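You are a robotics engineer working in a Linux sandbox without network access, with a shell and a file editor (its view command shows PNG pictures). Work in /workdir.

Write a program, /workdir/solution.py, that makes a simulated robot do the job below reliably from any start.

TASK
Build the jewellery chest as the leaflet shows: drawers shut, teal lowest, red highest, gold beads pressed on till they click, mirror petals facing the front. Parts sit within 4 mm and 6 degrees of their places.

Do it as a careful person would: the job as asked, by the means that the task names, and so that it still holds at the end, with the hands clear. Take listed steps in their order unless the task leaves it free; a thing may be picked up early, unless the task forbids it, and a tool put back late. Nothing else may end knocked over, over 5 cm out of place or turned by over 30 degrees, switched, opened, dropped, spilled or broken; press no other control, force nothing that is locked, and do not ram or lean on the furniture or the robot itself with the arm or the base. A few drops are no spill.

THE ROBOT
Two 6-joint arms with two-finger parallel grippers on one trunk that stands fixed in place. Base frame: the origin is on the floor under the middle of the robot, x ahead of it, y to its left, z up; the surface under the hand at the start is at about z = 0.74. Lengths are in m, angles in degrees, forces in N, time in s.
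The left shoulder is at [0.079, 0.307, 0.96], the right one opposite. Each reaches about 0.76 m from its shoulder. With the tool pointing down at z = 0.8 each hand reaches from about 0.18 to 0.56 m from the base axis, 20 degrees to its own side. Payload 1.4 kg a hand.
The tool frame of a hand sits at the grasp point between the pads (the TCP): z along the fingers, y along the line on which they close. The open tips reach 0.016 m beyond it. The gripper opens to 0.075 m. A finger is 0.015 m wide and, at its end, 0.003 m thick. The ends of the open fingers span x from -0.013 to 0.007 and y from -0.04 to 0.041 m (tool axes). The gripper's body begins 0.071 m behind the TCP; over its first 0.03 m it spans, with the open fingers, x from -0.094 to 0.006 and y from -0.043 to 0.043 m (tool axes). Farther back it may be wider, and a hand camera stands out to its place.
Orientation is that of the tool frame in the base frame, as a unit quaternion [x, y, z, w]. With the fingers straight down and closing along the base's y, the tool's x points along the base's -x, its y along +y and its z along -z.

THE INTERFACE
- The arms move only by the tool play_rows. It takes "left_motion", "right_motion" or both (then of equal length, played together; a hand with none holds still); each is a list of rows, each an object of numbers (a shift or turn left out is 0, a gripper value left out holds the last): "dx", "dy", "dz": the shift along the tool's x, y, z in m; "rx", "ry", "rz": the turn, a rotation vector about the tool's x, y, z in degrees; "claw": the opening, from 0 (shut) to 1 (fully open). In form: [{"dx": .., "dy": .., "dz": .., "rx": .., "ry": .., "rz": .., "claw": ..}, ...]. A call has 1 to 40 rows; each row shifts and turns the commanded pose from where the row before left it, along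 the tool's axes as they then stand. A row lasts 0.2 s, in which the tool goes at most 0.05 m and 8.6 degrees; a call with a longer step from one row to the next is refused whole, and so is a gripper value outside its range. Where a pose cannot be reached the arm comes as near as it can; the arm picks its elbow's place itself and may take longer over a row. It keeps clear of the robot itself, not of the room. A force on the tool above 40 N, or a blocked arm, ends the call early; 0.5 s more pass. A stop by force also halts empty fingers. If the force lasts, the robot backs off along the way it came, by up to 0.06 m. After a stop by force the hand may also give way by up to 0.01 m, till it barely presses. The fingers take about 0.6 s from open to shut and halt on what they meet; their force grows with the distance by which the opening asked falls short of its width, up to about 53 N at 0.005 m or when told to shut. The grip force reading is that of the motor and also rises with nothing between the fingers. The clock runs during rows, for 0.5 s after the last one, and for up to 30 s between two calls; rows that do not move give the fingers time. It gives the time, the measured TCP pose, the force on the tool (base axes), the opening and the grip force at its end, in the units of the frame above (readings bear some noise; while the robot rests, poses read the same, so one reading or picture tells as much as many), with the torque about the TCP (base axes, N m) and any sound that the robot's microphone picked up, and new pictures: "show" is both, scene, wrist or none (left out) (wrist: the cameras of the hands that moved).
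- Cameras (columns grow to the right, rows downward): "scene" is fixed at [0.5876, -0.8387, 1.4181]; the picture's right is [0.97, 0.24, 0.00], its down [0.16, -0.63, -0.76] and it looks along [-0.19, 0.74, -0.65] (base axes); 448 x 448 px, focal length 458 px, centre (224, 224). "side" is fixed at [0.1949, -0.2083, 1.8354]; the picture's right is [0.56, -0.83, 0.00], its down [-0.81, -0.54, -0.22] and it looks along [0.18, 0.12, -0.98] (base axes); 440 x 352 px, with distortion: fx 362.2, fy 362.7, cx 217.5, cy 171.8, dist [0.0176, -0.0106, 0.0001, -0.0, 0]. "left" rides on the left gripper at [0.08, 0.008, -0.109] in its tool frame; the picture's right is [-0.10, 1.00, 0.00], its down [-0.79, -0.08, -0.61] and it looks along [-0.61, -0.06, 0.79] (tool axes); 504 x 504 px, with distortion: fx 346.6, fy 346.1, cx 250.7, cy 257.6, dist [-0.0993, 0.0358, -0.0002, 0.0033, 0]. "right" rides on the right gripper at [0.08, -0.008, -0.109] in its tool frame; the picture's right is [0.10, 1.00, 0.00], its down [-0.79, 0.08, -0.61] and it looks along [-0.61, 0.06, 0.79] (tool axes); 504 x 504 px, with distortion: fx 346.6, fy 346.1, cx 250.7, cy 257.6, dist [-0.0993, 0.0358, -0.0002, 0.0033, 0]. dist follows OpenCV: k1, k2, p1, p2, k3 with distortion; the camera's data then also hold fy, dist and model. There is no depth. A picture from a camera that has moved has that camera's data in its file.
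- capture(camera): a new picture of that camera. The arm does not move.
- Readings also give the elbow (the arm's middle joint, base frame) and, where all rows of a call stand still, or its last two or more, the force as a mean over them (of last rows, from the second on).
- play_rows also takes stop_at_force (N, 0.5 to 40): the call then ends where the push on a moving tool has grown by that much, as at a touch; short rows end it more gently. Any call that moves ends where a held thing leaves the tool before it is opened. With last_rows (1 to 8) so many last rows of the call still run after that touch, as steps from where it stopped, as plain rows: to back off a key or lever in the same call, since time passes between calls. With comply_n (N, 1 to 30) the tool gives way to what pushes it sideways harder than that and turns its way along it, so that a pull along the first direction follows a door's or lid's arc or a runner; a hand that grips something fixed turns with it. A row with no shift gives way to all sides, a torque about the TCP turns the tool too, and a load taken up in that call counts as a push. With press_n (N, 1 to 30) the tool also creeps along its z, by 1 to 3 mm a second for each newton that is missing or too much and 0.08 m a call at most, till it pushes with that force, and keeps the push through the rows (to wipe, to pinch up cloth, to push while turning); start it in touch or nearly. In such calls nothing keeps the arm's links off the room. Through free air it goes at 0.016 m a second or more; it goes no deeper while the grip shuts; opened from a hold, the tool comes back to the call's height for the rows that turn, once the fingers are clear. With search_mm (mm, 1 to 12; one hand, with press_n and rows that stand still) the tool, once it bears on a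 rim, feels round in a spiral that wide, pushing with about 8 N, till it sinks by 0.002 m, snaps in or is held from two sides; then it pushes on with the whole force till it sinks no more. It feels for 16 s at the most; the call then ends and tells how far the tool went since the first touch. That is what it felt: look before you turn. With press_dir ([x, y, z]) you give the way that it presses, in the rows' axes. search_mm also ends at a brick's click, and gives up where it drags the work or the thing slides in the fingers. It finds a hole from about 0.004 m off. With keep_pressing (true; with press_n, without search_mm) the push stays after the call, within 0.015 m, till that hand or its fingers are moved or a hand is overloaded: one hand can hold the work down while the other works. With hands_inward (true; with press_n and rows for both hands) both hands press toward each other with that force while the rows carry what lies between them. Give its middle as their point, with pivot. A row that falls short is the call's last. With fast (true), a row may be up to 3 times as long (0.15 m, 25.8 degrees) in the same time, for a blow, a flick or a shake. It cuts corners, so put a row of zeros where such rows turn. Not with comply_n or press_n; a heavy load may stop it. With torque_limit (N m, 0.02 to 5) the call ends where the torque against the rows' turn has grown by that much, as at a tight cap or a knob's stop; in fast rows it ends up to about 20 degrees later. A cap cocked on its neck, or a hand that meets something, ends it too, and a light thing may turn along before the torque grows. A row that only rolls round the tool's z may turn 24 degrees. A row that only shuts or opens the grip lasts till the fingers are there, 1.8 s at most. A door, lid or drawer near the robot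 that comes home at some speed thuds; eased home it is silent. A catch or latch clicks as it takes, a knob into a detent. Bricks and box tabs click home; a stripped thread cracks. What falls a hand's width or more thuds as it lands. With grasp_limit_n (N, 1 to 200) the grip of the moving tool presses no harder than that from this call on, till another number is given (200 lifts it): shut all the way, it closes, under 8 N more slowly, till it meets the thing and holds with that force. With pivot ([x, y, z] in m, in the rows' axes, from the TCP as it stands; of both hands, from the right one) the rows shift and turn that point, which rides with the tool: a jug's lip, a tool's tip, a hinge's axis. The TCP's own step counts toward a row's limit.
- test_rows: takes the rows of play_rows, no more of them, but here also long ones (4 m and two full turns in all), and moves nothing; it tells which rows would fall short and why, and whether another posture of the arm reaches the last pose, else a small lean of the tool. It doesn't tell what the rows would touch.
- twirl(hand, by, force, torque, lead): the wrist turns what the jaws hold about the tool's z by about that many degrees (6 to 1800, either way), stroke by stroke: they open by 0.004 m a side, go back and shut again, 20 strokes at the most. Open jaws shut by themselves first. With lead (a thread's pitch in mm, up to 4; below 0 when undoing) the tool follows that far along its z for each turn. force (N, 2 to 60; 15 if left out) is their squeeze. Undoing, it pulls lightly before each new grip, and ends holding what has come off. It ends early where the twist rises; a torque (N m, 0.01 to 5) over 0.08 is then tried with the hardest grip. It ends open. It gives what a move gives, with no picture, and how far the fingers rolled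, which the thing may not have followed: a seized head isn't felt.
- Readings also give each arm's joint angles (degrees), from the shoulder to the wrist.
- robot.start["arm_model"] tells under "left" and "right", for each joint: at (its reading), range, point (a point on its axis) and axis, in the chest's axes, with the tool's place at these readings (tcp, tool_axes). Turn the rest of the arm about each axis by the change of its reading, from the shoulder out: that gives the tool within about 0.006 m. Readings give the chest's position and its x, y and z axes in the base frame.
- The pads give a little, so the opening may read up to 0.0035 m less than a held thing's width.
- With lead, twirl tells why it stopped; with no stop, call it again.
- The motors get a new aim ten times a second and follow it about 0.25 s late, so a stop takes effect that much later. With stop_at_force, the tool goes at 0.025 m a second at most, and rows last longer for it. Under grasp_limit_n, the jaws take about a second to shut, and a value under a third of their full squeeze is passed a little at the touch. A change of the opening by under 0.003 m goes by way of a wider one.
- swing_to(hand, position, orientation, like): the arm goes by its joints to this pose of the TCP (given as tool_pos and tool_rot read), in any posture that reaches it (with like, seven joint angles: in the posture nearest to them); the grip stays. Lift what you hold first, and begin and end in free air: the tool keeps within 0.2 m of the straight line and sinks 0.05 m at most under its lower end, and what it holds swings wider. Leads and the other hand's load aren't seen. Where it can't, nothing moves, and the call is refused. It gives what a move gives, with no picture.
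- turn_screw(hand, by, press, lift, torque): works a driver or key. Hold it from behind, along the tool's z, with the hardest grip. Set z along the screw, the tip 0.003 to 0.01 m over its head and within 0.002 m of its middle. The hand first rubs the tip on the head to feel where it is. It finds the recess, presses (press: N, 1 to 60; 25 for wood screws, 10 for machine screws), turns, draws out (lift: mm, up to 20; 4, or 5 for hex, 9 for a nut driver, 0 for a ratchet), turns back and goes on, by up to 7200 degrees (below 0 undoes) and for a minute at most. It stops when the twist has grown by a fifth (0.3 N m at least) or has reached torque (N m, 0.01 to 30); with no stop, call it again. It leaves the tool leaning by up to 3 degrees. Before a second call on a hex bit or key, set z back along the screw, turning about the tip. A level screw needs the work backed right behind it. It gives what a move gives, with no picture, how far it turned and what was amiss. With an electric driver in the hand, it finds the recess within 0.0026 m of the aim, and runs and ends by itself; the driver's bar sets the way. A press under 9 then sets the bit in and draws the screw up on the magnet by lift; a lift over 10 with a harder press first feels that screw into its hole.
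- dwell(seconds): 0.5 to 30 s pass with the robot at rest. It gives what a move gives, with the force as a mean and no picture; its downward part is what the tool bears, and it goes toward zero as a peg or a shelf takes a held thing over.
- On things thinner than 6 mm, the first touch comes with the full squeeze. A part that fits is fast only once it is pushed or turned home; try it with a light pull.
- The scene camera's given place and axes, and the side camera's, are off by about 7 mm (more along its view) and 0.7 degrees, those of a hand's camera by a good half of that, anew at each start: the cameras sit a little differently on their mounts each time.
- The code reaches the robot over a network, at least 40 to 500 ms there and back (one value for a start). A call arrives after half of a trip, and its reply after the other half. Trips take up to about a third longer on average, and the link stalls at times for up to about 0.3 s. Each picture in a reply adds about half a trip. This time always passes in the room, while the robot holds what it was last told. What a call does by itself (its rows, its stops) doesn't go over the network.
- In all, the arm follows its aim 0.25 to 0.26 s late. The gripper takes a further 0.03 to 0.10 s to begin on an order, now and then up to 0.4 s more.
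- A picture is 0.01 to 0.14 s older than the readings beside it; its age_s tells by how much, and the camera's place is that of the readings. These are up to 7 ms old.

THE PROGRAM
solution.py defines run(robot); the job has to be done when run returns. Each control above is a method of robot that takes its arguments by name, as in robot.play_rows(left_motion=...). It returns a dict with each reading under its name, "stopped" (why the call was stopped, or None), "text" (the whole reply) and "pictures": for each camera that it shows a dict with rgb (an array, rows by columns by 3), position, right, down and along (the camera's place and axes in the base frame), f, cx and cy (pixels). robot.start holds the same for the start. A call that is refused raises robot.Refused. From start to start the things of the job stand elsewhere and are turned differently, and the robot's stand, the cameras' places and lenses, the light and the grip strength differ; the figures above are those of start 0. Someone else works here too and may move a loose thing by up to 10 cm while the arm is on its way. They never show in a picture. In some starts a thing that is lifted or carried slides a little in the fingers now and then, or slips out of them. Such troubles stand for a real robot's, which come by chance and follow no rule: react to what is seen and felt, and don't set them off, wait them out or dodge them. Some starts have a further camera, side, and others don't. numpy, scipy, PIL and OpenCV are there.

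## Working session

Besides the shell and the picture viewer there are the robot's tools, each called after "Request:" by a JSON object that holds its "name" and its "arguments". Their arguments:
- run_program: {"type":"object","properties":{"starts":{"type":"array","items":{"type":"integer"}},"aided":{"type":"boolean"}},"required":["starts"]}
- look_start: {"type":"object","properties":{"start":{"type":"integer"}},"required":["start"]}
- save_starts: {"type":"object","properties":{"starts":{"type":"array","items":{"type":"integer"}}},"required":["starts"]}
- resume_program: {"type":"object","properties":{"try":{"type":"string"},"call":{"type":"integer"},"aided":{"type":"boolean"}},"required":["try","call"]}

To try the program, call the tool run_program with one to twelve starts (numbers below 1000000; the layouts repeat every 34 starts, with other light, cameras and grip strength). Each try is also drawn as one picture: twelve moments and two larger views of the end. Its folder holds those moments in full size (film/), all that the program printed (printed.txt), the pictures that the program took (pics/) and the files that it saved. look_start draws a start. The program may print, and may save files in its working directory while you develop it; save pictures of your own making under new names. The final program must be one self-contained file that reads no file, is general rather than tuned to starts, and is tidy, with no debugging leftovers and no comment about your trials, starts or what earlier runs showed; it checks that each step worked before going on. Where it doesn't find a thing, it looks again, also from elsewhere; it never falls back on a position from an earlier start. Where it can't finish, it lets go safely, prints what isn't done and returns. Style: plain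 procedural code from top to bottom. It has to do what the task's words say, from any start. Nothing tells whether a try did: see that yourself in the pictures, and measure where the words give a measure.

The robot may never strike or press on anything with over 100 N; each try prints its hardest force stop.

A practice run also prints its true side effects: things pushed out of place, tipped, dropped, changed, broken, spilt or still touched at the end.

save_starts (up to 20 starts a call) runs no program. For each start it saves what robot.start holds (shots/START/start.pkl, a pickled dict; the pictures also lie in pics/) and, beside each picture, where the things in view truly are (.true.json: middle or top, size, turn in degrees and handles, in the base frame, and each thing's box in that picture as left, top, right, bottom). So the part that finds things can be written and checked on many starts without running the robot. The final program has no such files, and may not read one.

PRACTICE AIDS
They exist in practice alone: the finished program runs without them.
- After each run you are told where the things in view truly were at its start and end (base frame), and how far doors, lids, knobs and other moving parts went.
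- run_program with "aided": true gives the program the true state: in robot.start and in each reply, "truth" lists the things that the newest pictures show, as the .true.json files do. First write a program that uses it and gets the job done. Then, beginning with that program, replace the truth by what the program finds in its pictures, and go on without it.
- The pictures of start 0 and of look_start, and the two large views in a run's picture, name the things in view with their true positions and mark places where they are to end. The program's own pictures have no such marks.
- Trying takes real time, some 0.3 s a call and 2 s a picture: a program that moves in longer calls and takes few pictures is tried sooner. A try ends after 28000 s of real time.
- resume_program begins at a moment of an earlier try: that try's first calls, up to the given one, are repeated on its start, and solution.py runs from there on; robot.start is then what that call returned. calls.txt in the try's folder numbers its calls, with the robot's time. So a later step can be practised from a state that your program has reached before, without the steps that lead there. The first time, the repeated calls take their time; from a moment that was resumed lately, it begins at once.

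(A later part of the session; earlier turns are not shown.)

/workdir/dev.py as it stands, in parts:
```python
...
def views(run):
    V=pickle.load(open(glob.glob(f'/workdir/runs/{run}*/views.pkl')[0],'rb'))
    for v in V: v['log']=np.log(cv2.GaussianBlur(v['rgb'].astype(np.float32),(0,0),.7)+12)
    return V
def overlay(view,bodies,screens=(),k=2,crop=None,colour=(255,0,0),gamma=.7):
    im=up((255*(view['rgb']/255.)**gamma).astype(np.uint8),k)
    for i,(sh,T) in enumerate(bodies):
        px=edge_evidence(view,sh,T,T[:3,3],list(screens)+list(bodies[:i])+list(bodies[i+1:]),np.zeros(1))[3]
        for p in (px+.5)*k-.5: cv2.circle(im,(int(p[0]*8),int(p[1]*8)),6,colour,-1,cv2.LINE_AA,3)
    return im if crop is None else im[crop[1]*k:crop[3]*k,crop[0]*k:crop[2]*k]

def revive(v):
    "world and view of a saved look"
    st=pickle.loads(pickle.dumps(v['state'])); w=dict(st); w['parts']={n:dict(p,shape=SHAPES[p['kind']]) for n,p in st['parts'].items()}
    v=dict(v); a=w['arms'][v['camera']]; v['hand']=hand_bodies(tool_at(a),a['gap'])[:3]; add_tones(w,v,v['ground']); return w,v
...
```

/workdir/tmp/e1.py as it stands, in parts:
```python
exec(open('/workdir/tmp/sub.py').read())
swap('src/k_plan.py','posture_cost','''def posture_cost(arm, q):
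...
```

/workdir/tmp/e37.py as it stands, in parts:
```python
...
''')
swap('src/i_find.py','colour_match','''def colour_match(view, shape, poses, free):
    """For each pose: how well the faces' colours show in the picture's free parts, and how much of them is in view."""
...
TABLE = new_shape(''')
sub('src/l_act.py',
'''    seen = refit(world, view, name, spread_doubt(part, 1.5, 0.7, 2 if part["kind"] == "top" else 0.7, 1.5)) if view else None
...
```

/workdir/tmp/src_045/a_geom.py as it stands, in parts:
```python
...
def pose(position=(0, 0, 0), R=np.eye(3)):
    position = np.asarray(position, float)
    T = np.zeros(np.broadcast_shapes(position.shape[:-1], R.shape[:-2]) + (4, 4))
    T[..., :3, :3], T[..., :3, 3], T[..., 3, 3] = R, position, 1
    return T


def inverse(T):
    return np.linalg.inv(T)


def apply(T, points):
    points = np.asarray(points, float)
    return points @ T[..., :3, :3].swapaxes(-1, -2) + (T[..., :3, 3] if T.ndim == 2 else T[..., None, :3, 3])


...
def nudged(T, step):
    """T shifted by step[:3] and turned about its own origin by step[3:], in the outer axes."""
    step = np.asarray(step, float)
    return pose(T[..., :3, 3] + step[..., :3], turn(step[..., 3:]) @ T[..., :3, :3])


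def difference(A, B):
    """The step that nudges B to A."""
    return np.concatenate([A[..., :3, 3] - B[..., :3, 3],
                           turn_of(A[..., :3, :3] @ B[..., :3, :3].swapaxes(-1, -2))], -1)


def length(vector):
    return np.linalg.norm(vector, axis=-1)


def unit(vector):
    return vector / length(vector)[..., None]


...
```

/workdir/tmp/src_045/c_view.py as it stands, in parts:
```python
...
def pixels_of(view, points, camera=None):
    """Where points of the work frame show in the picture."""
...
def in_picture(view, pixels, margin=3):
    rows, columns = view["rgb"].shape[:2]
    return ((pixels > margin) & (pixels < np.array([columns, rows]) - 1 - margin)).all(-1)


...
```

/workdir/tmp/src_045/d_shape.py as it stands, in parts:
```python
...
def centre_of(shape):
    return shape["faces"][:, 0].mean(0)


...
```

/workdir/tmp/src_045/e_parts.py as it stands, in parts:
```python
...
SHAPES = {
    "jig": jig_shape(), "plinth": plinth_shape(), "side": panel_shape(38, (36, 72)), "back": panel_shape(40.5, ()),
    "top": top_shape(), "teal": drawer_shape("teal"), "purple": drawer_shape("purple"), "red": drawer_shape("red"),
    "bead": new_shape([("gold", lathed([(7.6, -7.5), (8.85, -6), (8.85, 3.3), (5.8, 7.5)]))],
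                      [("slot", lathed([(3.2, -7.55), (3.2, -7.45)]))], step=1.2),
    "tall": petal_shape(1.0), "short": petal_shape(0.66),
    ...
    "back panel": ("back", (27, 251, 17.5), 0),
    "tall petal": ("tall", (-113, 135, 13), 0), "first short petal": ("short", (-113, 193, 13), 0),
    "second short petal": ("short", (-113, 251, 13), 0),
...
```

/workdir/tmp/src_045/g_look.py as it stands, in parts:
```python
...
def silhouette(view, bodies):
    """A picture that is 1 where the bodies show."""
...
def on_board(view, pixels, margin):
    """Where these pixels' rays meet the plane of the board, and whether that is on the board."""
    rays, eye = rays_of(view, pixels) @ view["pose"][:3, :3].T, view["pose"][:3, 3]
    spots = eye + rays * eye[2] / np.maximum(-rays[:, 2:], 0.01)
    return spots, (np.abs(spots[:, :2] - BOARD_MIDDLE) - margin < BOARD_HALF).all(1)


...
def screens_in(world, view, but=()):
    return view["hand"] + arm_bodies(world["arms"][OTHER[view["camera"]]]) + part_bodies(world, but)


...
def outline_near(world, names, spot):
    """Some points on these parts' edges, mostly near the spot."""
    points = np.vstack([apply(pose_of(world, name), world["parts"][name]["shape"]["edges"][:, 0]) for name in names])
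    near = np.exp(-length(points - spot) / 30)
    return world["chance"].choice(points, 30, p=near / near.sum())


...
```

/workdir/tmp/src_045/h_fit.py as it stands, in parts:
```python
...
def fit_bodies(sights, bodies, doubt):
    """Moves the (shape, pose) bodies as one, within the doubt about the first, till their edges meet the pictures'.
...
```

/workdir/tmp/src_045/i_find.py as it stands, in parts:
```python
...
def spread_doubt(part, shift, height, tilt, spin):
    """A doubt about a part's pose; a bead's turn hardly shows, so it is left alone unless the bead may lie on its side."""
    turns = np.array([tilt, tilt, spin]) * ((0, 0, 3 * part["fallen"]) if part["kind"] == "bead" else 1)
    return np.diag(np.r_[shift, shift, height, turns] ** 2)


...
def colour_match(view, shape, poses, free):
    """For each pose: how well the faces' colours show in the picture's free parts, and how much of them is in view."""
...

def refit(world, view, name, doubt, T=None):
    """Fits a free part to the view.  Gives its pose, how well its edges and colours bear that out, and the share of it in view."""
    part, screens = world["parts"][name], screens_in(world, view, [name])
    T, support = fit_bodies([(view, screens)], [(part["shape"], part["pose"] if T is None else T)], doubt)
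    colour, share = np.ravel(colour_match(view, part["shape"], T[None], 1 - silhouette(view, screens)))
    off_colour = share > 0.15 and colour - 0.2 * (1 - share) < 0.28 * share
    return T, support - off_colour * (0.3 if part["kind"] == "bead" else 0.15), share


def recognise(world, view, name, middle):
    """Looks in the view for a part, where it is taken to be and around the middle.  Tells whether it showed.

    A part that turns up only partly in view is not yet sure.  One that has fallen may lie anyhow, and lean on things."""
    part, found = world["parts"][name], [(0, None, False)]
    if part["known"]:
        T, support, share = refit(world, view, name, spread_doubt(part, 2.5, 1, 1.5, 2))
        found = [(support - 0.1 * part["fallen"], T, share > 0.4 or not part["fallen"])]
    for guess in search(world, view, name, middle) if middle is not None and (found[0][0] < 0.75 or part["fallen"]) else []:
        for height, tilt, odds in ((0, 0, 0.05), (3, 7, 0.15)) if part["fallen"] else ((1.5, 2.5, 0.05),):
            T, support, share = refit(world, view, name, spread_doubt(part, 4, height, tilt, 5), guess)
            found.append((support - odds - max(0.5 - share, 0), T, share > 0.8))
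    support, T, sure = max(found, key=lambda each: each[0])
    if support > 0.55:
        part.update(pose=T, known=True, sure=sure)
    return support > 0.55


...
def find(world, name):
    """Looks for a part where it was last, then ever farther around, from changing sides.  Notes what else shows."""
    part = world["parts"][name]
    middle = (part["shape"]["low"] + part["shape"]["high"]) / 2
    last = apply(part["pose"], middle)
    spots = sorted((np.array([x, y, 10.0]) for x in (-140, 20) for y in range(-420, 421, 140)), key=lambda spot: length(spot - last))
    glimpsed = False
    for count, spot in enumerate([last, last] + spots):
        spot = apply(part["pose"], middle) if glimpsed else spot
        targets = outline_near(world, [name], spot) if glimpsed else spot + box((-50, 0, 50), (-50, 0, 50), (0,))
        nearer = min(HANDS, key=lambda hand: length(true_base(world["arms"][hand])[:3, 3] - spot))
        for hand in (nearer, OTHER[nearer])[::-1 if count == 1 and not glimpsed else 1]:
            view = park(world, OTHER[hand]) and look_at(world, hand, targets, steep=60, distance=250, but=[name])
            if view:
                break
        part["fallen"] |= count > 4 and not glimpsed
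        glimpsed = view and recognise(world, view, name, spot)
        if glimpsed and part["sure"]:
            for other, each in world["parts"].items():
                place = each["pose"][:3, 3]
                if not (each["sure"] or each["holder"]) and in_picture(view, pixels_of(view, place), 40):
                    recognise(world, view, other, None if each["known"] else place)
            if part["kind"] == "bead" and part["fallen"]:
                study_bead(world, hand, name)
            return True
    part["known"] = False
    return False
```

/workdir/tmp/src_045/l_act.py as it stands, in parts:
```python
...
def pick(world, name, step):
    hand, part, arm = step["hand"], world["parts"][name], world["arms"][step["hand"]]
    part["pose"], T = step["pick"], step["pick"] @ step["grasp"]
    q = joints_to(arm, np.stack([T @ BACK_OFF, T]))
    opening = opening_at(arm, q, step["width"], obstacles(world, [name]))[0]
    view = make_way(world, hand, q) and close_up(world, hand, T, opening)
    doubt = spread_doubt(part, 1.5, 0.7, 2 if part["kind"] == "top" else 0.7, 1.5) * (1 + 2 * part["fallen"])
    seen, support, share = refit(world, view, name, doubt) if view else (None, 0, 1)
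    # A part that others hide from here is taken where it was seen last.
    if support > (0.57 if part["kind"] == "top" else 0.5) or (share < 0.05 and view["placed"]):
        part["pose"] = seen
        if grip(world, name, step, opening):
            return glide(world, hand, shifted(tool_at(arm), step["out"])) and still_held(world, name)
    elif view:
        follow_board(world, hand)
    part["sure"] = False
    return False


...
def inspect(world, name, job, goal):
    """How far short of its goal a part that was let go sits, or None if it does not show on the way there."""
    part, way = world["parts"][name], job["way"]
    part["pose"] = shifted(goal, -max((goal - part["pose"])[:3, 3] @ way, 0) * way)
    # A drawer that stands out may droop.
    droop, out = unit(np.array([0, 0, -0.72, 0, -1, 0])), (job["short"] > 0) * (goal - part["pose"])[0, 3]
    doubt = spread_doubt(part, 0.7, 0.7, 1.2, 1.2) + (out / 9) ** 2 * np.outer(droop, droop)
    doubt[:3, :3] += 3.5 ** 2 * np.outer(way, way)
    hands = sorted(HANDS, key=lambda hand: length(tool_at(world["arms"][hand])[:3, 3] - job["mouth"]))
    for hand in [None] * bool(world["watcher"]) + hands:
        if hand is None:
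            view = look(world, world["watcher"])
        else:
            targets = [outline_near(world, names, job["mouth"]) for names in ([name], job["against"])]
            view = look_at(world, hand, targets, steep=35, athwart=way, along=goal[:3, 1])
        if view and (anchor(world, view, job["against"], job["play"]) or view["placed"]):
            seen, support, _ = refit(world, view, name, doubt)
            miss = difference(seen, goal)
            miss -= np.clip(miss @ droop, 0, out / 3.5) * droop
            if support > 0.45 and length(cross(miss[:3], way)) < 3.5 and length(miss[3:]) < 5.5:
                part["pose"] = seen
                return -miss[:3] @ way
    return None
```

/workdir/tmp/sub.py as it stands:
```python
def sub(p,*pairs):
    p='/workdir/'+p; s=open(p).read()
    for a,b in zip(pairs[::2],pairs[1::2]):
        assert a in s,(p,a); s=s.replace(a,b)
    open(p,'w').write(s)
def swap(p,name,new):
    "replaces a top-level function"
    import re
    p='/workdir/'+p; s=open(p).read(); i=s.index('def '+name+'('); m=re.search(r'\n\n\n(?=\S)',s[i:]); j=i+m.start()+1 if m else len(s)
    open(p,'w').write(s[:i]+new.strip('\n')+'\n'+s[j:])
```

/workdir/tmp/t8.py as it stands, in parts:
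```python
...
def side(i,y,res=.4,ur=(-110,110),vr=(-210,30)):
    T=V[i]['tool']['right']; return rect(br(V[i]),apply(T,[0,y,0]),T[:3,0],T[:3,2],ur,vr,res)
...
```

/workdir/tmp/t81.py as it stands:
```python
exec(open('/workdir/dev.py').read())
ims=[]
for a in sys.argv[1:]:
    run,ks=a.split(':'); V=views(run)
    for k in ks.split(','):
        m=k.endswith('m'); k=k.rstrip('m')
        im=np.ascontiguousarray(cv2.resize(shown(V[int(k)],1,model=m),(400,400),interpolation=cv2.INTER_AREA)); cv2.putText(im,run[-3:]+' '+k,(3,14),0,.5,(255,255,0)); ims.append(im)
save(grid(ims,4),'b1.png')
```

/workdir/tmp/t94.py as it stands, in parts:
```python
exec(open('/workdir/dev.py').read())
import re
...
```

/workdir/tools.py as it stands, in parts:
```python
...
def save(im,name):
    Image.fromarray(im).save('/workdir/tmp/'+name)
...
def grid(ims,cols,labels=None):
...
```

```bash
cd /workdir && sed -n 212,240p runs/044_start288*/log.txt | cut -c1-120; python tmp/t81.py 044_start288:31,31m; cat tmp/drop1.py; cat tmp/devlog.py
```

```text
 423 !! stopped in row 9 (right hand): the held thing left the tool; the commanded pose is now the measured one ['stoppe
 423 stroke r [1 0.3 8.4 0.1 -0.1 -0.1] FAILED
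423 < put False 
423 > find back panel
 429 look#31 r  [-0.7 0.6 -0.3 0 -0.1 0]
 429 fit 31 back [0.8 -0.4 0 0 0 -0.8] 0.45
 429 fit 31 back [-5.9 0.9 -3.9 -0.8 12.8 -1.7] 0.72
 429 fit 31 back [1.1 -3.7 0 0 0 1] 0.41
 429 fit 31 back [-3.5 0.8 -1.8 -12.3 12.2 -13.9] 0.74
 429 fit 31 back [2.1 -3.5 0 0 0 1.4] 0.42
 429 fit 31 back [-2.3 1.7 -1.7 -13.3 12.4 -14.4] 0.83
 429 fit 31 back [2.3 5.4 0 0 0 -0.6] 0.30
 429 fit 31 back [1.5 4.9 1 1.1 -5.7 0.9] 0.37
 429 fit 31 back [1.4 1 0 0 0 -3.8] 0.34
 429 fit 31 back [0.4 0.2 1.1 6.5 -8 1] 0.42
 429 fit 31 back [4.2 -1.6 0 0 0 -3.9] 0.44
 429 fit 31 back [-4 -0.4 -2.6 -0.5 12.8 -3.8] 0.68
 429 fit 31 back [0.5 0.9 0 0 0 -1.6] 0.32
 429 fit 31 back [-1.8 -0.1 -1.1 -8.4 1.5 -2.9] 0.36
 429 fit 31 back [-0.7 0.7 0 0 0 -0.9] 0.27
 429 fit 31 back [-0.4 0.5 -0.6 -6 1.3 -0.9] 0.41
429 plan back panel 1.1s None 
429 > drag back panel
429 < drag False 
SLIP={'left':0,'due':None}; RNG=np.random.default_rng(int(time.time())%1000)
_grip2=grip
def grip(world,name,step,opening):
    r=_grip2(world,name,step,opening)
    if r and SLIP['left'] and SLIP['due'] is None:
        SLIP['due']=world['reply']['t']+RNG.uniform(5,10)
    return r
_play2=play
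def play(world,hand,aims,claw=None,**o):
    held=[h for h in HANDS if held_by(world,h)]
    if SLIP['due'] is not None and held:
        k=max(int((SLIP['due']-world['reply']['t'])/.2),0)
        if k<len(aims):
            h=held[0]; n=held_by(world,h)[0]; SLIP['left']-=1; SLIP['due']=None; a=world['arms'][h]
            if k: _play2(world,hand,aims[:k],claw)
            P('DROP',n,brief(pose_of(world,n)))
            _play2(world,h,[a['aim']]*4,a['gap']+10); _play2(world,h,[a['aim']]*3,0); return False
    return _play2(world,hand,aims,claw,**o)
_find2=find
def find(world,name):
    r=_find2(world,name); p=world['parts'][name]
    if p['fallen']: P('FOUND' if r else 'LOST',name,brief(p['pose'][:3,3]),'up',brief(p['pose'][2,:3]),'view',len(VIEWS)-1)
    return r
def fake_put(world,name,job,goal):
    part=world['parts'][name]; hand=part['holder']; arm=world['arms'][hand]
    q=joints_to(arm,shifted(goal,-60*job['way'])@inverse(part['pose']))[None]
    if not(make_way(world,hand,q) and travel(world,hand,q[0]) and still_held(world,name)): return False
    v=look_at(world,OTHER[hand],outline_near(world,[name],pose_of(world,name)[:3,3]),steep=35,distance=180,wanted=28)
    P('CARRIED',name,v and see_held(world,[look(world,hand),v],name,5,1.5),'view',len(VIEWS)-1); park(world,OTHER[hand]); set_down(world,name); find(world,name); return True
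def _run(robot):
    global put,seat
    world,jobs=new_world(robot),leaflet(); survey(world)
    group=GROUPS[round(robot.start['left_tool_pos'][0],4)]
    for name in [*STREWN,*jobs]:
        if not world['parts'][name]['sure']: find(world,name)
    if group!='panel': put=fake_put; seat=lambda *a: True
    for name in jobs:
        if group in name or (group=='drawer' and name=='top'):
            SLIP['left']=1; SLIP['due']=None; t=world['reply']['t']; r=_mount(world,name,jobs[name]) if not CUR.__setitem__(slice(None),[name,jobs[name]]) and not P('=====',name) else 0
            print(name,r,'%.0f s'%(world['reply']['t']-t))
            if world['parts'][name]['holder']: set_down(world,name)
            if world['reply']['t']>800: break
    for hand in HANDS: park(world,hand)
TRIES=2
import pickle, traceback, time, base64, zlib
np.set_printoptions(suppress=True,precision=2,linewidth=200)
VIEWS=[]; DEPTH=[0]; W=[None]
LOG=open('log.txt','w')
def P(*a): print(' '*DEPTH[0]+'%.0f'%(W[0]['reply']['t'] if W[0] else 0),*a,file=LOG,flush=True)
def said(world):
    r=world['reply']; return [l for l in r['text'].split('\n') if l and not l.startswith(('left_','right_','t:','chest','left joints','right joints','truth'))]
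def show_truth(world,*keys):
    for t in world['reply'].get('truth',[]):
        if any(k in t['name'] for k in keys): print('   truth',t['name'],t['centre'],t['size'],t['yaw'],t['tilt'],t['foot_top_z'])
def brief(x):
    if isinstance(x,np.ndarray) and x.shape==(4,4): return 'T'+brief(np.r_[x[:3,3],turn_of(x)])
    if isinstance(x,np.ndarray) and x.shape==(6,6): return 'sd'+brief(np.sqrt(np.abs(np.diag(x))))
    if isinstance(x,np.ndarray): return str(x.round(1).tolist()).replace(', ',' ').replace('-0.0','0').replace('.0','') if x.size<8 else 'arr'
    if isinstance(x,(float,np.floating)): return '%.2f'%x
    if isinstance(x,(str,int,bool,np.bool_)) or x is None: return str(x)
    if isinstance(x,tuple): return '('+','.join(map(brief,x))+')'
    return '.'
def traced(name,enter=True):
    f=globals()[name]
    def g(*a,**k):
        if enter: P('>',name,*[brief(x) for x in a if brief(x)!='.'])
        DEPTH[0]+=1; t=time.process_time()
        try: r=f(*a,**k)
        finally: DEPTH[0]-=1
        t=time.process_time()-t
        if not enter or r is False: P('<',name,*([] if enter else [x for x in a if isinstance(x,str)]),brief(r),'cpu %.1f'%t if t>3 else '')
        return r
    globals()[name]=g
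_pob=pose_on_board
def pose_on_board(world,view,spread):
    r=_pob(world,view,spread); arm=world['arms'][view['camera']]
    if r: view['miss']=difference(r[0],true_camera(arm,arm['q'])[0])
    if spread[0]==35: P('board',r and brief(r[0]@inverse(view['pose'])))
    return r
_glide=glide
def glide(world,hand,T,speed=10):
    arm=world['arms'][hand]; T0=tool_at(arm); r=_glide(world,hand,T,speed); d=difference(tool_at(arm),T)
    if length(d[:3])>7: P('glide MISS',hand[0],brief(difference(T,T0)),brief(d),'F',world['reply'][hand+'_contact_force'])
    return r
_look=look
def look(world,hand,*a,**k):
    v=_look(world,hand,*a,**k); arm=world['arms'][hand]
    VIEWS.append({**{k:v[k] for k in('rgb','pose','lens','dist','camera','placed','doubt','hand')},'ground':world.get(hand+' ground'),'state':state_of(world),'t':world['reply']['t'],'truth':world['reply'].get('truth')})
    VIEWS[-1]['hand']=[T for _,T in v['hand']]; v['no']=len(VIEWS)-1
    P(f'look#{len(VIEWS)-1}',hand[0],'' if v['placed'] else 'UNPLACED',brief(v.get('miss')))
    return v
_fit=fit_bodies
def fit_bodies(sights,bodies,doubt):
    r=_fit(sights,bodies,doubt); kind=lambda sh:([k for k,s in SHAPES.items() if s is sh]+['peg' if sh is PEG else '?'])[0]
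    P('fit',*[v.get('no') for v,_ in sights],kind(bodies[0][0]),brief(difference(r[0],bodies[0][1])),'%.2f'%r[1])
    for view,_ in sights:
        if 'no' in view: VIEWS[view['no']].setdefault('fits',[]).append((view['pose'],[(kind(sh),r[0]@inverse(bodies[0][1])@T) for sh,T in bodies]))
    return r
_note=note
def note(world,reply):
    W[0]=world; r=_note(world,reply); s=[l for l in said(world) if not l.startswith(('Moved','ok','done'))]
    if reply.get('stopped') or any(k in reply.get('text','') for k in ('click','thud','short by','sound','heard','left the')): P('!!',reply.get('stopped'),s,*([brief(a['q']) for a in world['arms'].values()] if 'short by' in reply['text'] else []))
    return r
_stroke=stroke
def stroke(world,hand,T,way,back):
    r=_stroke(world,hand,T,way,back); P('stroke',hand[0],brief(difference(tool_at(world['arms'][hand]),T)),'' if r else 'FAILED'); return r
_creep=creep
def creep(world,hand,corners):
    n,job=CUR; arm=world['arms'][hand]; tip=lambda:apply(tool_at(arm)@inverse(corners[1]),job['mouth'])-job['mouth']; t0=tip()
    r=_creep(world,hand,corners); P('stroke',hand[0],'from',brief(t0),'tip',brief(tip()),'F',world['reply'][hand+'_contact_force']); return r
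_claw=set_claw
def set_claw(world,hand,gap):
    _claw(world,hand,gap); P('claw',hand,brief(float(gap)),'->',brief(world['arms'][hand]['gap']))
_plan=plan
def plan(world,name,*a):
    t=time.process_time(); st=_plan(world,name,*a)
    if world is W[0]: P('plan',name,'%.1fs'%(time.process_time()-t),st and [(s['hand'],*s['grasp'][:3,3].round().astype(int).tolist(),*s['grasp'][:3,2].round(1).tolist(),int(s['width'])) for s in st],'' if not st or 'put' in st[-1] else 'LAY')
    return st
_shove=shove
def shove(world,hand,way,distance,most=10):
    global play
    old=play; arm=world['arms'][hand]; T0=tool_at(arm)
    def play(w,h,aims,*a,**k):
        r=old(w,h,aims,*a,**k); P('  push',brief(difference(tool_at(arm),T0)),'lead',brief(difference(tool_at(arm,arm['aim']-arm['bias']),tool_at(arm))),'F',w['reply'][h+'_contact_force']); return r
    P('shove',brief(float(distance)))
    try: return _shove(world,hand,way,distance,most)
    finally: play=old
def state_of(world):
    return pickle.loads(pickle.dumps({**{k:v for k,v in world.items() if k not in('robot','reply','parts') and 'grasps' not in k},'parts':{n:{k:v for k,v in p.items() if k!='shape'} for n,p in world['parts'].items()}}))
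_peck=peck
def peck(world,name,job,*a):
    r=_peck(world,name,job,*a); P('pecked',brief(difference(pose_of(world,name),a[0]))); return r
def restore(robot,state):
    w={'chance':np.random.default_rng(0),**state,'robot':robot}; w['parts']={n:dict(p,shape=SHAPES[p['kind']]) for n,p in state['parts'].items()}; note(w,robot.start); return w
for _n in ('find','pick','hand_over','put','take_aim','peck','grip','let_go','press','seat','rub','drive','snap_on','set_down','steady','drag','study_bead','follow_board'): traced(_n)
for _n in ('travel',): 
    _tr=travel
    def travel(*a,**k):
        r=_tr(*a,**k)
        if not r: P('travel FAILED',a[1])
        return r
_insp=inspect
def inspect(world,name,job,goal):
    r=_insp(world,name,job,goal); P('inspect',brief(r),brief(difference(world['parts'][name]['pose'],goal))); return r
CHECK={}; CUR=[None,None]
_mount=mount
def mount(world,name,job):
    CHECK[name]=(world['reply']['t'],state_of(world)); P('=====',name)
    CUR[:]=name,job
    if name==globals().get('STOP'): return False
    r=_mount(world,name,job)
    if not r and ('bead' in name or 'petal' in name):
        print('Not done:',name)
        if world['parts'][name]['holder']: set_down(world,name)
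        return True
    return r
_run=run
def run(robot):
    try:
        if 'RESUME' in globals():
            first,state=pickle.loads(zlib.decompress(base64.b64decode(RESUME))); world=restore(robot,state)
            jobs=leaflet(); names=list(jobs)
            if state.get('resync'):
                for h in HANDS: resync(world,h)
            for name in names[names.index(first):]:
                if not mount(world,name,jobs[name]): print('Not done:',name); break
            for hand in HANDS: park(world,hand)
        else: _run(robot)
    except Exception: print(traceback.format_exc()[-450:])
    pickle.dump(VIEWS,open('views.pkl','wb')); pickle.dump(CHECK,open('check.pkl','wb'))
```

View /workdir/tmp/b1.png

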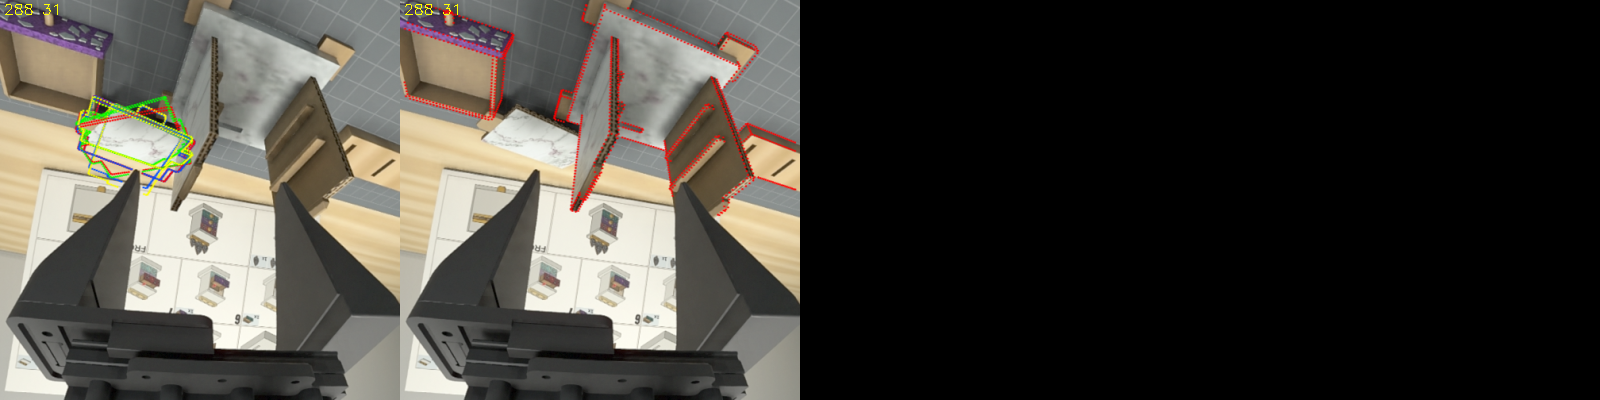

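```bash
cd /workdir && cat > tmp/t96.py <<'EOF'
exec(open('/workdir/dev.py').read())
import time
def leaning_poses(sights, shape, middle):
    chance, size = np.random.default_rng(0), length(shape["high"] - shape["low"])
    frees, inner = [1 - silhouette(*sight) for sight in sights], pose(-centre_of(shape))
    poses = pose(middle, Rotation.random(600, random_state=0).as_matrix())
    for spread, kept in ((1, 200), (0.7, 80), (0.5, 40), (0.3, 25), (0.2, 12)):
        tried = nudged(poses, spread * chance.normal(size=(4000 // len(poses), len(poses), 6)) * np.repeat((size / 8, 12), 3))
        tried[0] = poses
        tried[..., 2, 3] -= np.minimum(apply(tried @ inner, shape["corners"])[..., 2].min(-1), 0)
        flat, scores = tried.reshape(-1, 4, 4), 1
        for (view, _), free in zip(sights, frees):
            breadth = np.abs(unit(apply(inverse(flat), view["pose"][:3, 3])) @ shape["faces"][:, 1].T).mean(1)
            scores = scores * colour_match(view, shape, flat @ inner, free)[0] * breadth ** POW
        scores = scores.reshape(tried.shape[:2])
        poses = tried[scores.argmax(0), np.arange(len(poses))][np.argsort(-scores.max(0))[:kept]]
    return poses @ inner
POW=float(sys.argv[1]); V=views('045_start330'); name='first short petal'; ims=[]
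for ks in ((73,74),(74,76),(74,89),(73,89),(75,74)):
    sights=[]
    for k in ks:
        w,v=revive(V[k]); sights.append((v,screens_in(w,v,[name])))
    sh=SHAPES['short']; t=time.time(); G=leaning_poses(sights,sh,np.array([-145,195,5.])); t1=time.time()
    F=[fit_bodies(sights,[(sh,T)],np.diag([3.,3,3,8,8,8])**2) for T in G]
    T,s=max(F,key=lambda f:f[1]); print(ks,'%.1f %.1f s'%(t1-t,time.time()-t1),np.array([f[1] for f in F]),apply(T,centre_of(sh)),T[:3,2],T[:3,1])
    for v,sc in sights:
        c=pixels_of(v,apply(T,centre_of(sh))).astype(int).clip(60,440); ims.append(overlay(v,[(sh,T)],sc,3,(c[0]-60,c[1]-60,c[0]+60,c[1]+60)))
save(grid(ims,4),'b1.png')
EOF
cat src/a_geom.py | sed -n 15,86p; OMP_NUM_THREADS=1 python tmp/t96.py 0.3
```

```text
# ---------------------------------------------------------------- poses (single or stacked)

def turn(vector):
    """Rotation matrix of a rotation vector."""
    vector = np.array(vector, float)
    return Rotation.from_rotvec(vector.reshape(-1, 3), degrees=True).as_matrix().reshape(vector.shape + (3,))


def turn_of(R):
    """Rotation vector of a rotation matrix."""
    return Rotation.from_matrix(R[..., :3, :3].reshape(-1, 3, 3)).as_rotvec(degrees=True).reshape(R.shape[:-2] + (3,))


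def pose(position=(0, 0, 0), R=np.eye(3)):
    position = np.asarray(position, float)
    T = np.zeros(np.broadcast_shapes(position.shape[:-1], R.shape[:-2]) + (4, 4))
    T[..., :3, :3], T[..., :3, 3], T[..., 3, 3] = R, position, 1
    return T


def inverse(T):
    return np.linalg.inv(T)


def apply(T, points):
    points = np.asarray(points, float)
    return points @ T[..., :3, :3].swapaxes(-1, -2) + (T[..., :3, 3] if T.ndim == 2 else T[..., None, :3, 3])


def shifted(T, shift):
    return pose(T[..., :3, 3] + shift, T[..., :3, :3])


def nudged(T, step):
    """T shifted by step[:3] and turned about its own origin by step[3:], in the outer axes."""
    step = np.asarray(step, float)
    return pose(T[..., :3, 3] + step[..., :3], turn(step[..., 3:]) @ T[..., :3, :3])


def difference(A, B):
    """The step that nudges B to A."""
    return np.concatenate([A[..., :3, 3] - B[..., :3, 3],
                           turn_of(A[..., :3, :3] @ B[..., :3, :3].swapaxes(-1, -2))], -1)


def length(vector):
    return np.linalg.norm(vector, axis=-1)


def unit(vector):
    return vector / length(vector)[..., None]


def cross(a, b):
    """Cross product along the last axis; much quicker than numpy's for small arrays."""
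    return a[..., [1, 2, 0]] * b[..., [2, 0, 1]] - a[..., [2, 0, 1]] * b[..., [1, 2, 0]]


def hand_turn(yaw, pitch, roll=0.0):
    """Fingers down and rolled about themselves, pitched away from the robot, then turned about the vertical."""
    yaw, pitch, roll = (np.asarray(angle)[..., None] for angle in (yaw, pitch, roll))
    return turn(Z * yaw) @ turn(-Y * pitch) @ np.diag([-1.0, 1, -1]) @ turn(Z * roll)


def hand_turns(chance, yaw, pitch, roll, count):
    """Random turns of a hand within these ranges."""
    return hand_turn(*(chance.uniform(*span, count) for span in (yaw, pitch, roll)))


def part_pose(position, yaw=0.0):
    return pose(position, turn(Z * yaw))Traceback (most recent call last):
  File "/workdir/tmp/t96.py", line 23, in <module>
    sh=SHAPES['short']; t=time.time(); G=leaning_poses(sights,sh,np.array([-145,195,5.])); t1=time.time()
                                         ~~~~~~~~~~~~~^^^^^^^^^^^^^^^^^^^^^^^^^^^^^^^^^^^
  File "/workdir/tmp/t96.py", line 13, in leaning_poses
    breadth = np.abs(unit(apply(inverse(flat), view["pose"][:3, 3])) @ shape["faces"][:, 1].T).mean(1)
                     ~~~~~~~~~~~~~~~~~~~~~~~~~~~~~~~~~~~~~~~~~~~~~~~~^~~~~~~~~~~~~~~~~~~~~~~~
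numpy._core._exceptions._ArrayMemoryError: Unable to allocate 8.88 GiB for an array with shape (3600, 3600, 92) and data type float64
```

```bash
cd /workdir && sed -i 's|unit(apply(inverse(flat), view\["pose"\]\[:3, 3\]))|unit((inverse(flat) @ view["pose"])[:, :3, 3])|' tmp/t96.py && OMP_NUM_THREADS=1 python tmp/t96.py 0.3
```

```text
(73, 74) 1.1 3.1 s [0.83 0.7  0.64 0.83 0.81 0.71 0.83 0.65 0.82 0.63 0.69 0.6 ] [-148.51  187.91   12.82] [-0.91 -0.16 -0.37] [-0.16  0.99 -0.02]
(74, 76) 1.0 2.8 s [0.84 0.85 0.84 0.82 0.69 0.84 0.66 0.83 0.65 0.65 0.6  0.83] [-148.97  188.07   13.72] [-0.94 -0.14 -0.32] [-0.15  0.99 -0.02]
(74, 89) 1.0 2.6 s [0.8  0.83 0.59 0.81 0.82 0.83 0.84 0.82 0.57 0.82 0.53 0.55] [-149.06  188.38   13.27] [-0.94 -0.16 -0.32] [-0.15  0.99 -0.03]
(73, 89) 0.9 3.1 s [0.84 0.82 0.59 0.65 0.82 0.67 0.82 0.64 0.68 0.77 0.84 0.53] [-149.1   188.05   13.63] [-0.93 -0.15 -0.33] [-0.15  0.99 -0.02]
(75, 74) 1.0 3.0 s [0.81 0.88 0.76 0.72 0.88 0.71 0.68 0.69 0.72 0.7  0.66 0.68] [-149.03  188.05   13.82] [-0.94 -0.15 -0.32] [-0.15  0.99 -0.02]
```

View /workdir/tmp/b1.png

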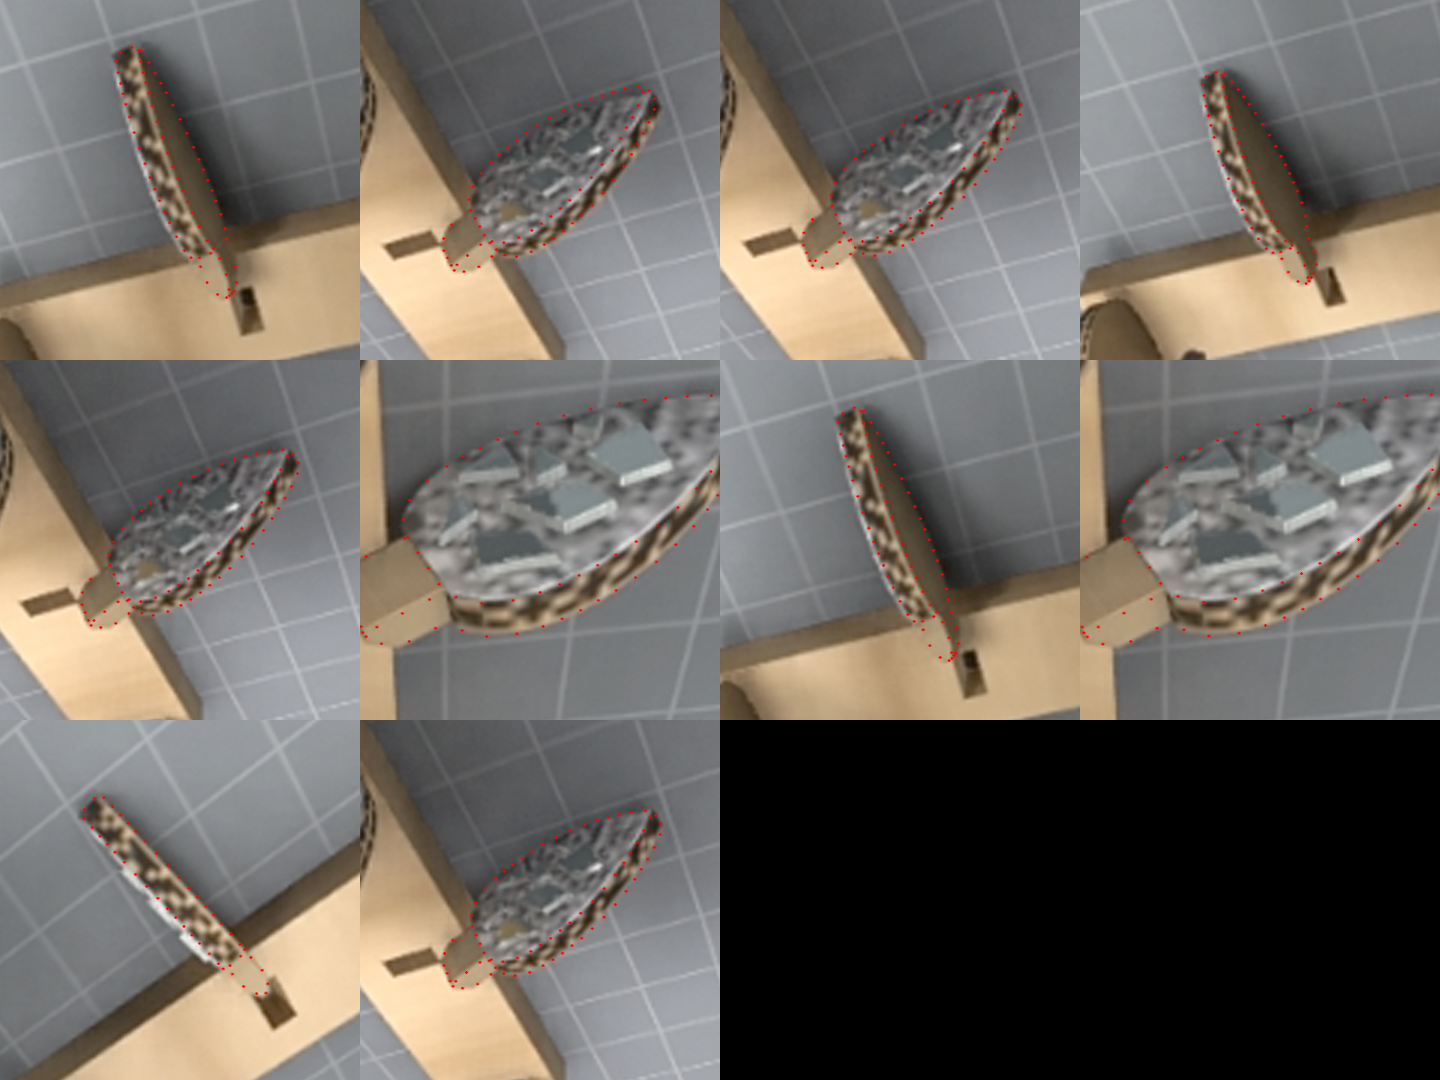

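```bash
cd /workdir && cat > tmp/e2.py <<'EOF'
exec(open('/workdir/tmp/sub.py').read())
sub('src/i_find.py',
'''def refit(world''','''def leaning_poses(sights, shape, middle):
    """Poses at any tilt, near the first view's ray through the middle, at which the shape best fills its colours in all views."""
    chance, size, ray = np.random.default_rng(0), length(shape["high"] - shape["low"]), unit(sights[0][0]["pose"][:3, 3] - middle)
    frees, inner = [1 - silhouette(*sight) for sight in sights], pose(-centre_of(shape))
    poses = pose(middle + chance.uniform(0, size / 3, (600, 1)) * ray, Rotation.from_quat(chance.normal(size=(600, 4))).as_matrix())
    for spread, kept in ((1, 200), (0.7, 80), (0.5, 40), (0.3, 25), (0.2, 12)):
        tried = nudged(poses, spread * chance.normal(size=(4000 // len(poses), len(poses), 6)) * np.repeat((size / 8, 12), 3))
        tried[0] = poses
        tried[..., 2, 3] -= np.minimum(apply(tried @ inner, shape["corners"])[..., 2].min(-1), 0)
        each, scores = tried.reshape(-1, 4, 4), 1
        for (view, _), free in zip(sights, frees):
            breadth = np.abs(unit((inverse(each) @ view["pose"])[:, :3, 3]) @ shape["faces"][:, 1].T).mean(1)
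            scores = scores * colour_match(view, shape, each @ inner, free)[0] * breadth ** 0.3
        scores = scores.reshape(tried.shape[:2])
        poses = tried[scores.argmax(0), np.arange(len(poses))][np.argsort(-scores.max(0))[:kept]]
    return poses @ inner


def refit(world''',
'''around the middle.  Tells whether it showed.

    A part''','''around the middle.  Tells how well it showed.

    A part''',
'''    if support > 0.55:
        part.update(pose=T, known=True, sure=sure)
    return support > 0.55
''','''    if support > (0.33 if part["fallen"] else 0.55):
        part.update(pose=T, known=support > 0.55, sure=sure and support > 0.55)
    return support


def study_part(world, first, name):
    """Finds out how a fallen part lies that showed poorly in the first view, with one from another side.  Tells how well it showed."""
    part = world["parts"][name]
    shape, middle = part["shape"], apply(part["pose"], centre_of(part["shape"]))
    sights = [(first, screens_in(world, first, [name]))]
    view = look_at(world, first["camera"], outline_near(world, [name], middle), but=[name], athwart=1.3 * unit(middle - first["pose"][:3, 3]))
    if not view:
        return 0
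    sights.append((view, screens_in(world, view, [name])))
    fits = [fit_bodies(sights, [(shape, T)], spread_doubt(part, 3, 3, 8, 8)) for T in [part["pose"], *leaning_poses(sights, shape, middle)]]
    T, support = max(fits, key=lambda fit: fit[1])
    part.update(pose=T, known=support > 0.6, sure=support > 0.6)
    return support - 0.05
''',
'''        glimpsed = view and recognise(world, view, name, spot)
''','''        support = recognise(world, view, name, spot) if view else 0
        if part["fallen"] and part["kind"] != "bead" and 0.33 < support < 0.72:
            support = study_part(world, view, name) or support
        glimpsed = support > 0.55
''')
sub('tmp/devlog.py',"'study_bead',","'study_bead','study_part',")
EOF
python tmp/e2.py; grep -n "recognise(" src/*.py
cat > tmp/t97.py <<'EOF'
exec(open('/workdir/dev.py').read())
import os
ims=[]
D=[d for d in sorted(glob.glob('/workdir/runs/04[0-5]_*')) if os.path.exists(d+'/log.txt') and 'left the tool' in open(d+'/log.txt').read()]
for d in D[int(sys.argv[1])::2]:
    V=views(os.path.basename(d)); n=0
    for k,v in enumerate(V[:-1]):
        for name,p in v['state']['parts'].items():
            if p['fallen'] and not p['sure'] and not p['holder'] and p['kind']!='bead' and n<4:
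                n+=1; w,v1=revive(v); part=w['parts'][name]
                spot=on_board(v1,np.array([[250.,160]]),0)[0][0]
                s=recognise(w,v1,name,spot); T1=part['pose']; out='%s %d %s %.2f'%(d[-12:],k,name,s)
                if s>0.33:
                    w2,v2=revive(V[k+1]); c=apply(T1,centre_of(part['shape']))
                    def look_at(*a,**kw): w['arms']=w2['arms']; return v2
                    if in_picture(v2,pixels_of(v2,c),20):
                        s2=study_part(w,v1,name); out+=' study %.2f %s angle %.0f'%(s2,difference(part['pose'],T1).round(0),np.degrees(np.arccos(unit(c-v1['pose'][:3,3])@unit(c-v2['pose'][:3,3]))))
                        for u in (v1,v2):
                            cc=pixels_of(u,c).astype(int).clip(100,400); im=overlay(u,[(part['shape'],part['pose'])],[],1,(cc[0]-100,cc[1]-100,cc[0]+100,cc[1]+100)).copy(); cv2.putText(im,'%s %d'%(d[-3:],k),(3,14),0,.5,(255,255,0)); ims.append(im)
                print(out,flush=True)
save(grid(ims,8),'b%d.png'%(1+int(sys.argv[1])))
EOF
(OMP_NUM_THREADS=1 python tmp/t97.py 0 > tmp/o0.txt 2>&1 &) ; OMP_NUM_THREADS=1 python tmp/t97.py 1 > tmp/o1.txt 2>&1; sleep 20; cat tmp/o0.txt tmp/o1.txt
```

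```text
src/i_find.py:108:def recognise(world, view, name, middle):
src/i_find.py:177:        support = recognise(world, view, name, spot) if view else 0
src/i_find.py:185:                    recognise(world, view, other, None if each["known"] else place)
042_start234 17 second side panel 0.67 study 0.91 [ 0. -1. -0.  1.  0.  0.] angle 7
042_start234 18 second side panel 0.87 study 0.76 [ 0.  1. -2. -1. -1. -1.] angle 43
045_start315 38 teal drawer 0.81 study 0.87 [-0. -0. -0. -0. -0.  0.] angle 34
045_start329 48 red drawer 0.92 study 0.83 [ 0.  0.  0.  0. -1.  0.] angle 31
044_start292 50 red drawer 0.84 study 0.79 [ 0.  0. -0.  0. -1. -0.] angle 21
045_start316 82 first short petal 0.86 study 0.82 [-1.  1.  2. -2.  0.  0.] angle 16
045_start330 36 teal drawer 0.83 study 0.78 [ -0.   0.  33. 180.  -2.  -1.] angle 61
045_start330 73 first short petal 0.50 study 0.41 [ -5. -31.   4. -45. -31. 115.] angle 40
045_start330 74 first short petal 0.60 study 0.84 [-6. -7. 12. 87. 12. 41.] angle 37
045_start330 75 first short petal 0.30
```

```bash
cd /workdir && cat > tmp/t98.py <<'EOF'
exec(open('/workdir/dev.py').read())
import time
V=views('045_start330'); name='first short petal'; sh=SHAPES['short']; R=np.random.default_rng(int(sys.argv[1]))
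w,v=revive(V[73]); s=recognise(w,v,name,on_board(v,np.array([[250.,160]]),0)[0][0]); print(s,apply(w['parts'][name]['pose'],centre_of(sh)))
for ks in ((73,74),(74,76),(76,74),(75,74)):
    sights=[]; out=[]
    for k in ks:
        w,v=revive(V[k]); sights.append((v,screens_in(w,v,[name])))
    for d in (10,20,20,30):
        a=R.uniform(0,7); m=np.array([-149,188,3.])+d*np.array([np.cos(a),np.sin(a),0])
        G=leaning_poses(sights,sh,m)
        F=[fit_bodies(sights,[(sh,T)],np.diag([3.,3,3,8,8,8])**2)[1] for T in G]; out.append('%d: %.2f x%d'%(d,max(F),(np.array(F)>.78).sum()))
    print(ks,*out,sep='   ')
EOF
(OMP_NUM_THREADS=1 python tmp/t98.py 0 > tmp/o0.txt 2>&1 &) ; OMP_NUM_THREADS=1 python tmp/t98.py 1 > tmp/o1.txt 2>&1; sleep 3; cat tmp/o0.txt tmp/o1.txt
```

```text
0.4969032177368724 [-36.57  87.47   7.38]
(73, 74)   10: 0.82 x3   20: 0.83 x3   20: 0.81 x2   30: 0.83 x5
(74, 76)   10: 0.86 x7   20: 0.85 x7   20: 0.85 x3   30: 0.65 x0
(76, 74)   10: 0.85 x6   20: 0.87 x6   20: 0.86 x9   30: 0.85 x7
(75, 74)   10: 0.88 x4   20: 0.89 x3   20: 0.84 x1   30: 0.85 x2
0.4969032177368724 [-36.57  87.47   7.38]
(73, 74)   10: 0.83 x7   20: 0.81 x2   20: 0.82 x2   30: 0.83 x5
(74, 76)   10: 0.86 x10   20: 0.85 x6   20: 0.86 x7   30: 0.86 x4
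(76, 74)   10: 0.86 x8   20: 0.85 x7   20: 0.88 x6   30: 0.84 x3
(75, 74)   10: 0.88 x4   20: 0.88 x4   20: 0.75 x0   30: 0.87 x1
```

```bash
cd /workdir && cat > tmp/e3.py <<'EOF'
exec(open('/workdir/tmp/sub.py').read())
swap('src/i_find.py','refit','''def refit(world, views, name, doubt, T=None):
    """Fits a free part to the views.  Gives its pose, how well its edges and colours bear that out, and the share of it in view."""
    part, sights = world["parts"][name], [(view, screens_in(world, view, [name])) for view in views]
    T, support = fit_bodies(sights, [(part["shape"], part["pose"] if T is None else T)], doubt)
    colour, share = np.mean([colour_match(sight[0], part["shape"], T[None], 1 - silhouette(*sight)) for sight in sights], (0, 2))
    off_colour = share > 0.15 and colour - 0.2 * (1 - share) < 0.28 * share
    return T, support - off_colour * (0.3 if part["kind"] == "bead" else 0.15), share
''')
swap('src/i_find.py','study_part','''def study_part(world, first, name):
    """Finds out how a fallen part lies that showed poorly in the first view, with one from another side.  Tells whether it is there."""
    part = world["parts"][name]
    middle = apply(part["pose"], centre_of(part["shape"]))
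    second = look_at(world, first["camera"], outline_near(world, [name], middle), but=[name], athwart=1.3 * unit(middle - first["pose"][:3, 3]))
    if second:
        guesses = leaning_poses([(view, screens_in(world, view, [name])) for view in (first, second)], part["shape"], middle)
        fits = [refit(world, [first, second], name, spread_doubt(part, 3, 3, 8, 8), T) for T in (part["pose"], *guesses)]
        scores = [support - max(0.5 - share, 0) - 0.06 * (k > 0) for k, (_, support, share) in enumerate(fits)]
        part.update(pose=fits[np.argmax(scores)][0], known=max(scores) > 0.57, sure=max(scores) > 0.57)
    return part["known"]
''')
sub('src/i_find.py','refit(world, view, name, spread_doubt(part, 2.5','refit(world, [view], name, spread_doubt(part, 2.5',
'refit(world, view, name, spread_doubt(part, 4','refit(world, [view], name, spread_doubt(part, 4',
'''        if part["fallen"] and part["kind"] != "bead" and 0.33 < support < 0.72:
            support = study_part(world, view, name) or support
        glimpsed = support > 0.55
''','''        unclear = part["fallen"] and part["kind"] != "bead" and 0.33 < support < 0.72
        glimpsed = study_part(world, view, name) if unclear else support > 0.55
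''')
sub('src/l_act.py','refit(world, view, name, doubt) if view','refit(world, [view], name, doubt) if view','_ = refit(world, view, name, doubt)','_ = refit(world, [view], name, doubt)')
EOF
python tmp/e3.py; grep -n "refit(" src/*.py tmp/blind.py tmp/devlog.py; sed -i 's/04\[0-5\]_/0[34][0-9]_/' tmp/t97.py; ls runs | grep -c .; grep -l "left the tool\|DROP" runs/*/log.txt | cut -d/ -f2 | tr '\n' ' '
```

```text
src/i_find.py:99:def refit(world, views, name, doubt, T=None):
src/i_find.py:114:        T, support, share = refit(world, [view], name, spread_doubt(part, 2.5, 1, 1.5, 2))
src/i_find.py:118:            T, support, share = refit(world, [view], name, spread_doubt(part, 4, height, tilt, 5), guess)
src/i_find.py:133:        fits = [refit(world, [first, second], name, spread_doubt(part, 3, 3, 8, 8), T) for T in (part["pose"], *guesses)]
src/l_act.py:100:    seen, support, share = refit(world, [view], name, doubt) if view else (None, 0, 1)
src/l_act.py:488:            seen, support, _ = refit(world, [view], name, doubt)
tmp/blind.py:16:def refit(world,view,name,doubt,T=None,**k): return (world['parts'][name]['pose'] if T is None else T),0.9,1.0
118
036_start106 037_start148 038_start0 038_start1 038_start2 038_start3 042_start234 043_start257 044_start288 044_start292 045_start315 045_start316 045_start329 045_start330 045_start332 
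```

```bash
cd /workdir && python - <<'EOF'
s=open('tmp/t97.py').read()
s=s.replace("'left the tool' in open(d+'/log.txt').read()","any(x in open(d+'/log.txt').read() for x in('left the tool','DROP'))").replace("n<4","n<9").replace("if s>0.33:","if 0.33<s<0.8:")
open('tmp/t97.py','w').write(s)
EOF
(OMP_NUM_THREADS=1 python tmp/t97.py 0 > tmp/o0.txt 2>&1 &) ; OMP_NUM_THREADS=1 python tmp/t97.py 1 > tmp/o1.txt 2>&1; while pgrep -f t97.py >/dev/null; do sleep 2; done; cat tmp/o0.txt tmp/o1.txt
```

```text
Traceback (most recent call last):
  File "/workdir/tmp/t97.py", line 6, in <module>
    V=views(os.path.basename(d)); n=0
  File "<string>", line 19, in views
IndexError: list index out of range
Traceback (most recent call last):
  File "/workdir/tmp/t97.py", line 6, in <module>
    V=views(os.path.basename(d)); n=0
  File "<string>", line 19, in views
IndexError: list index out of range
```

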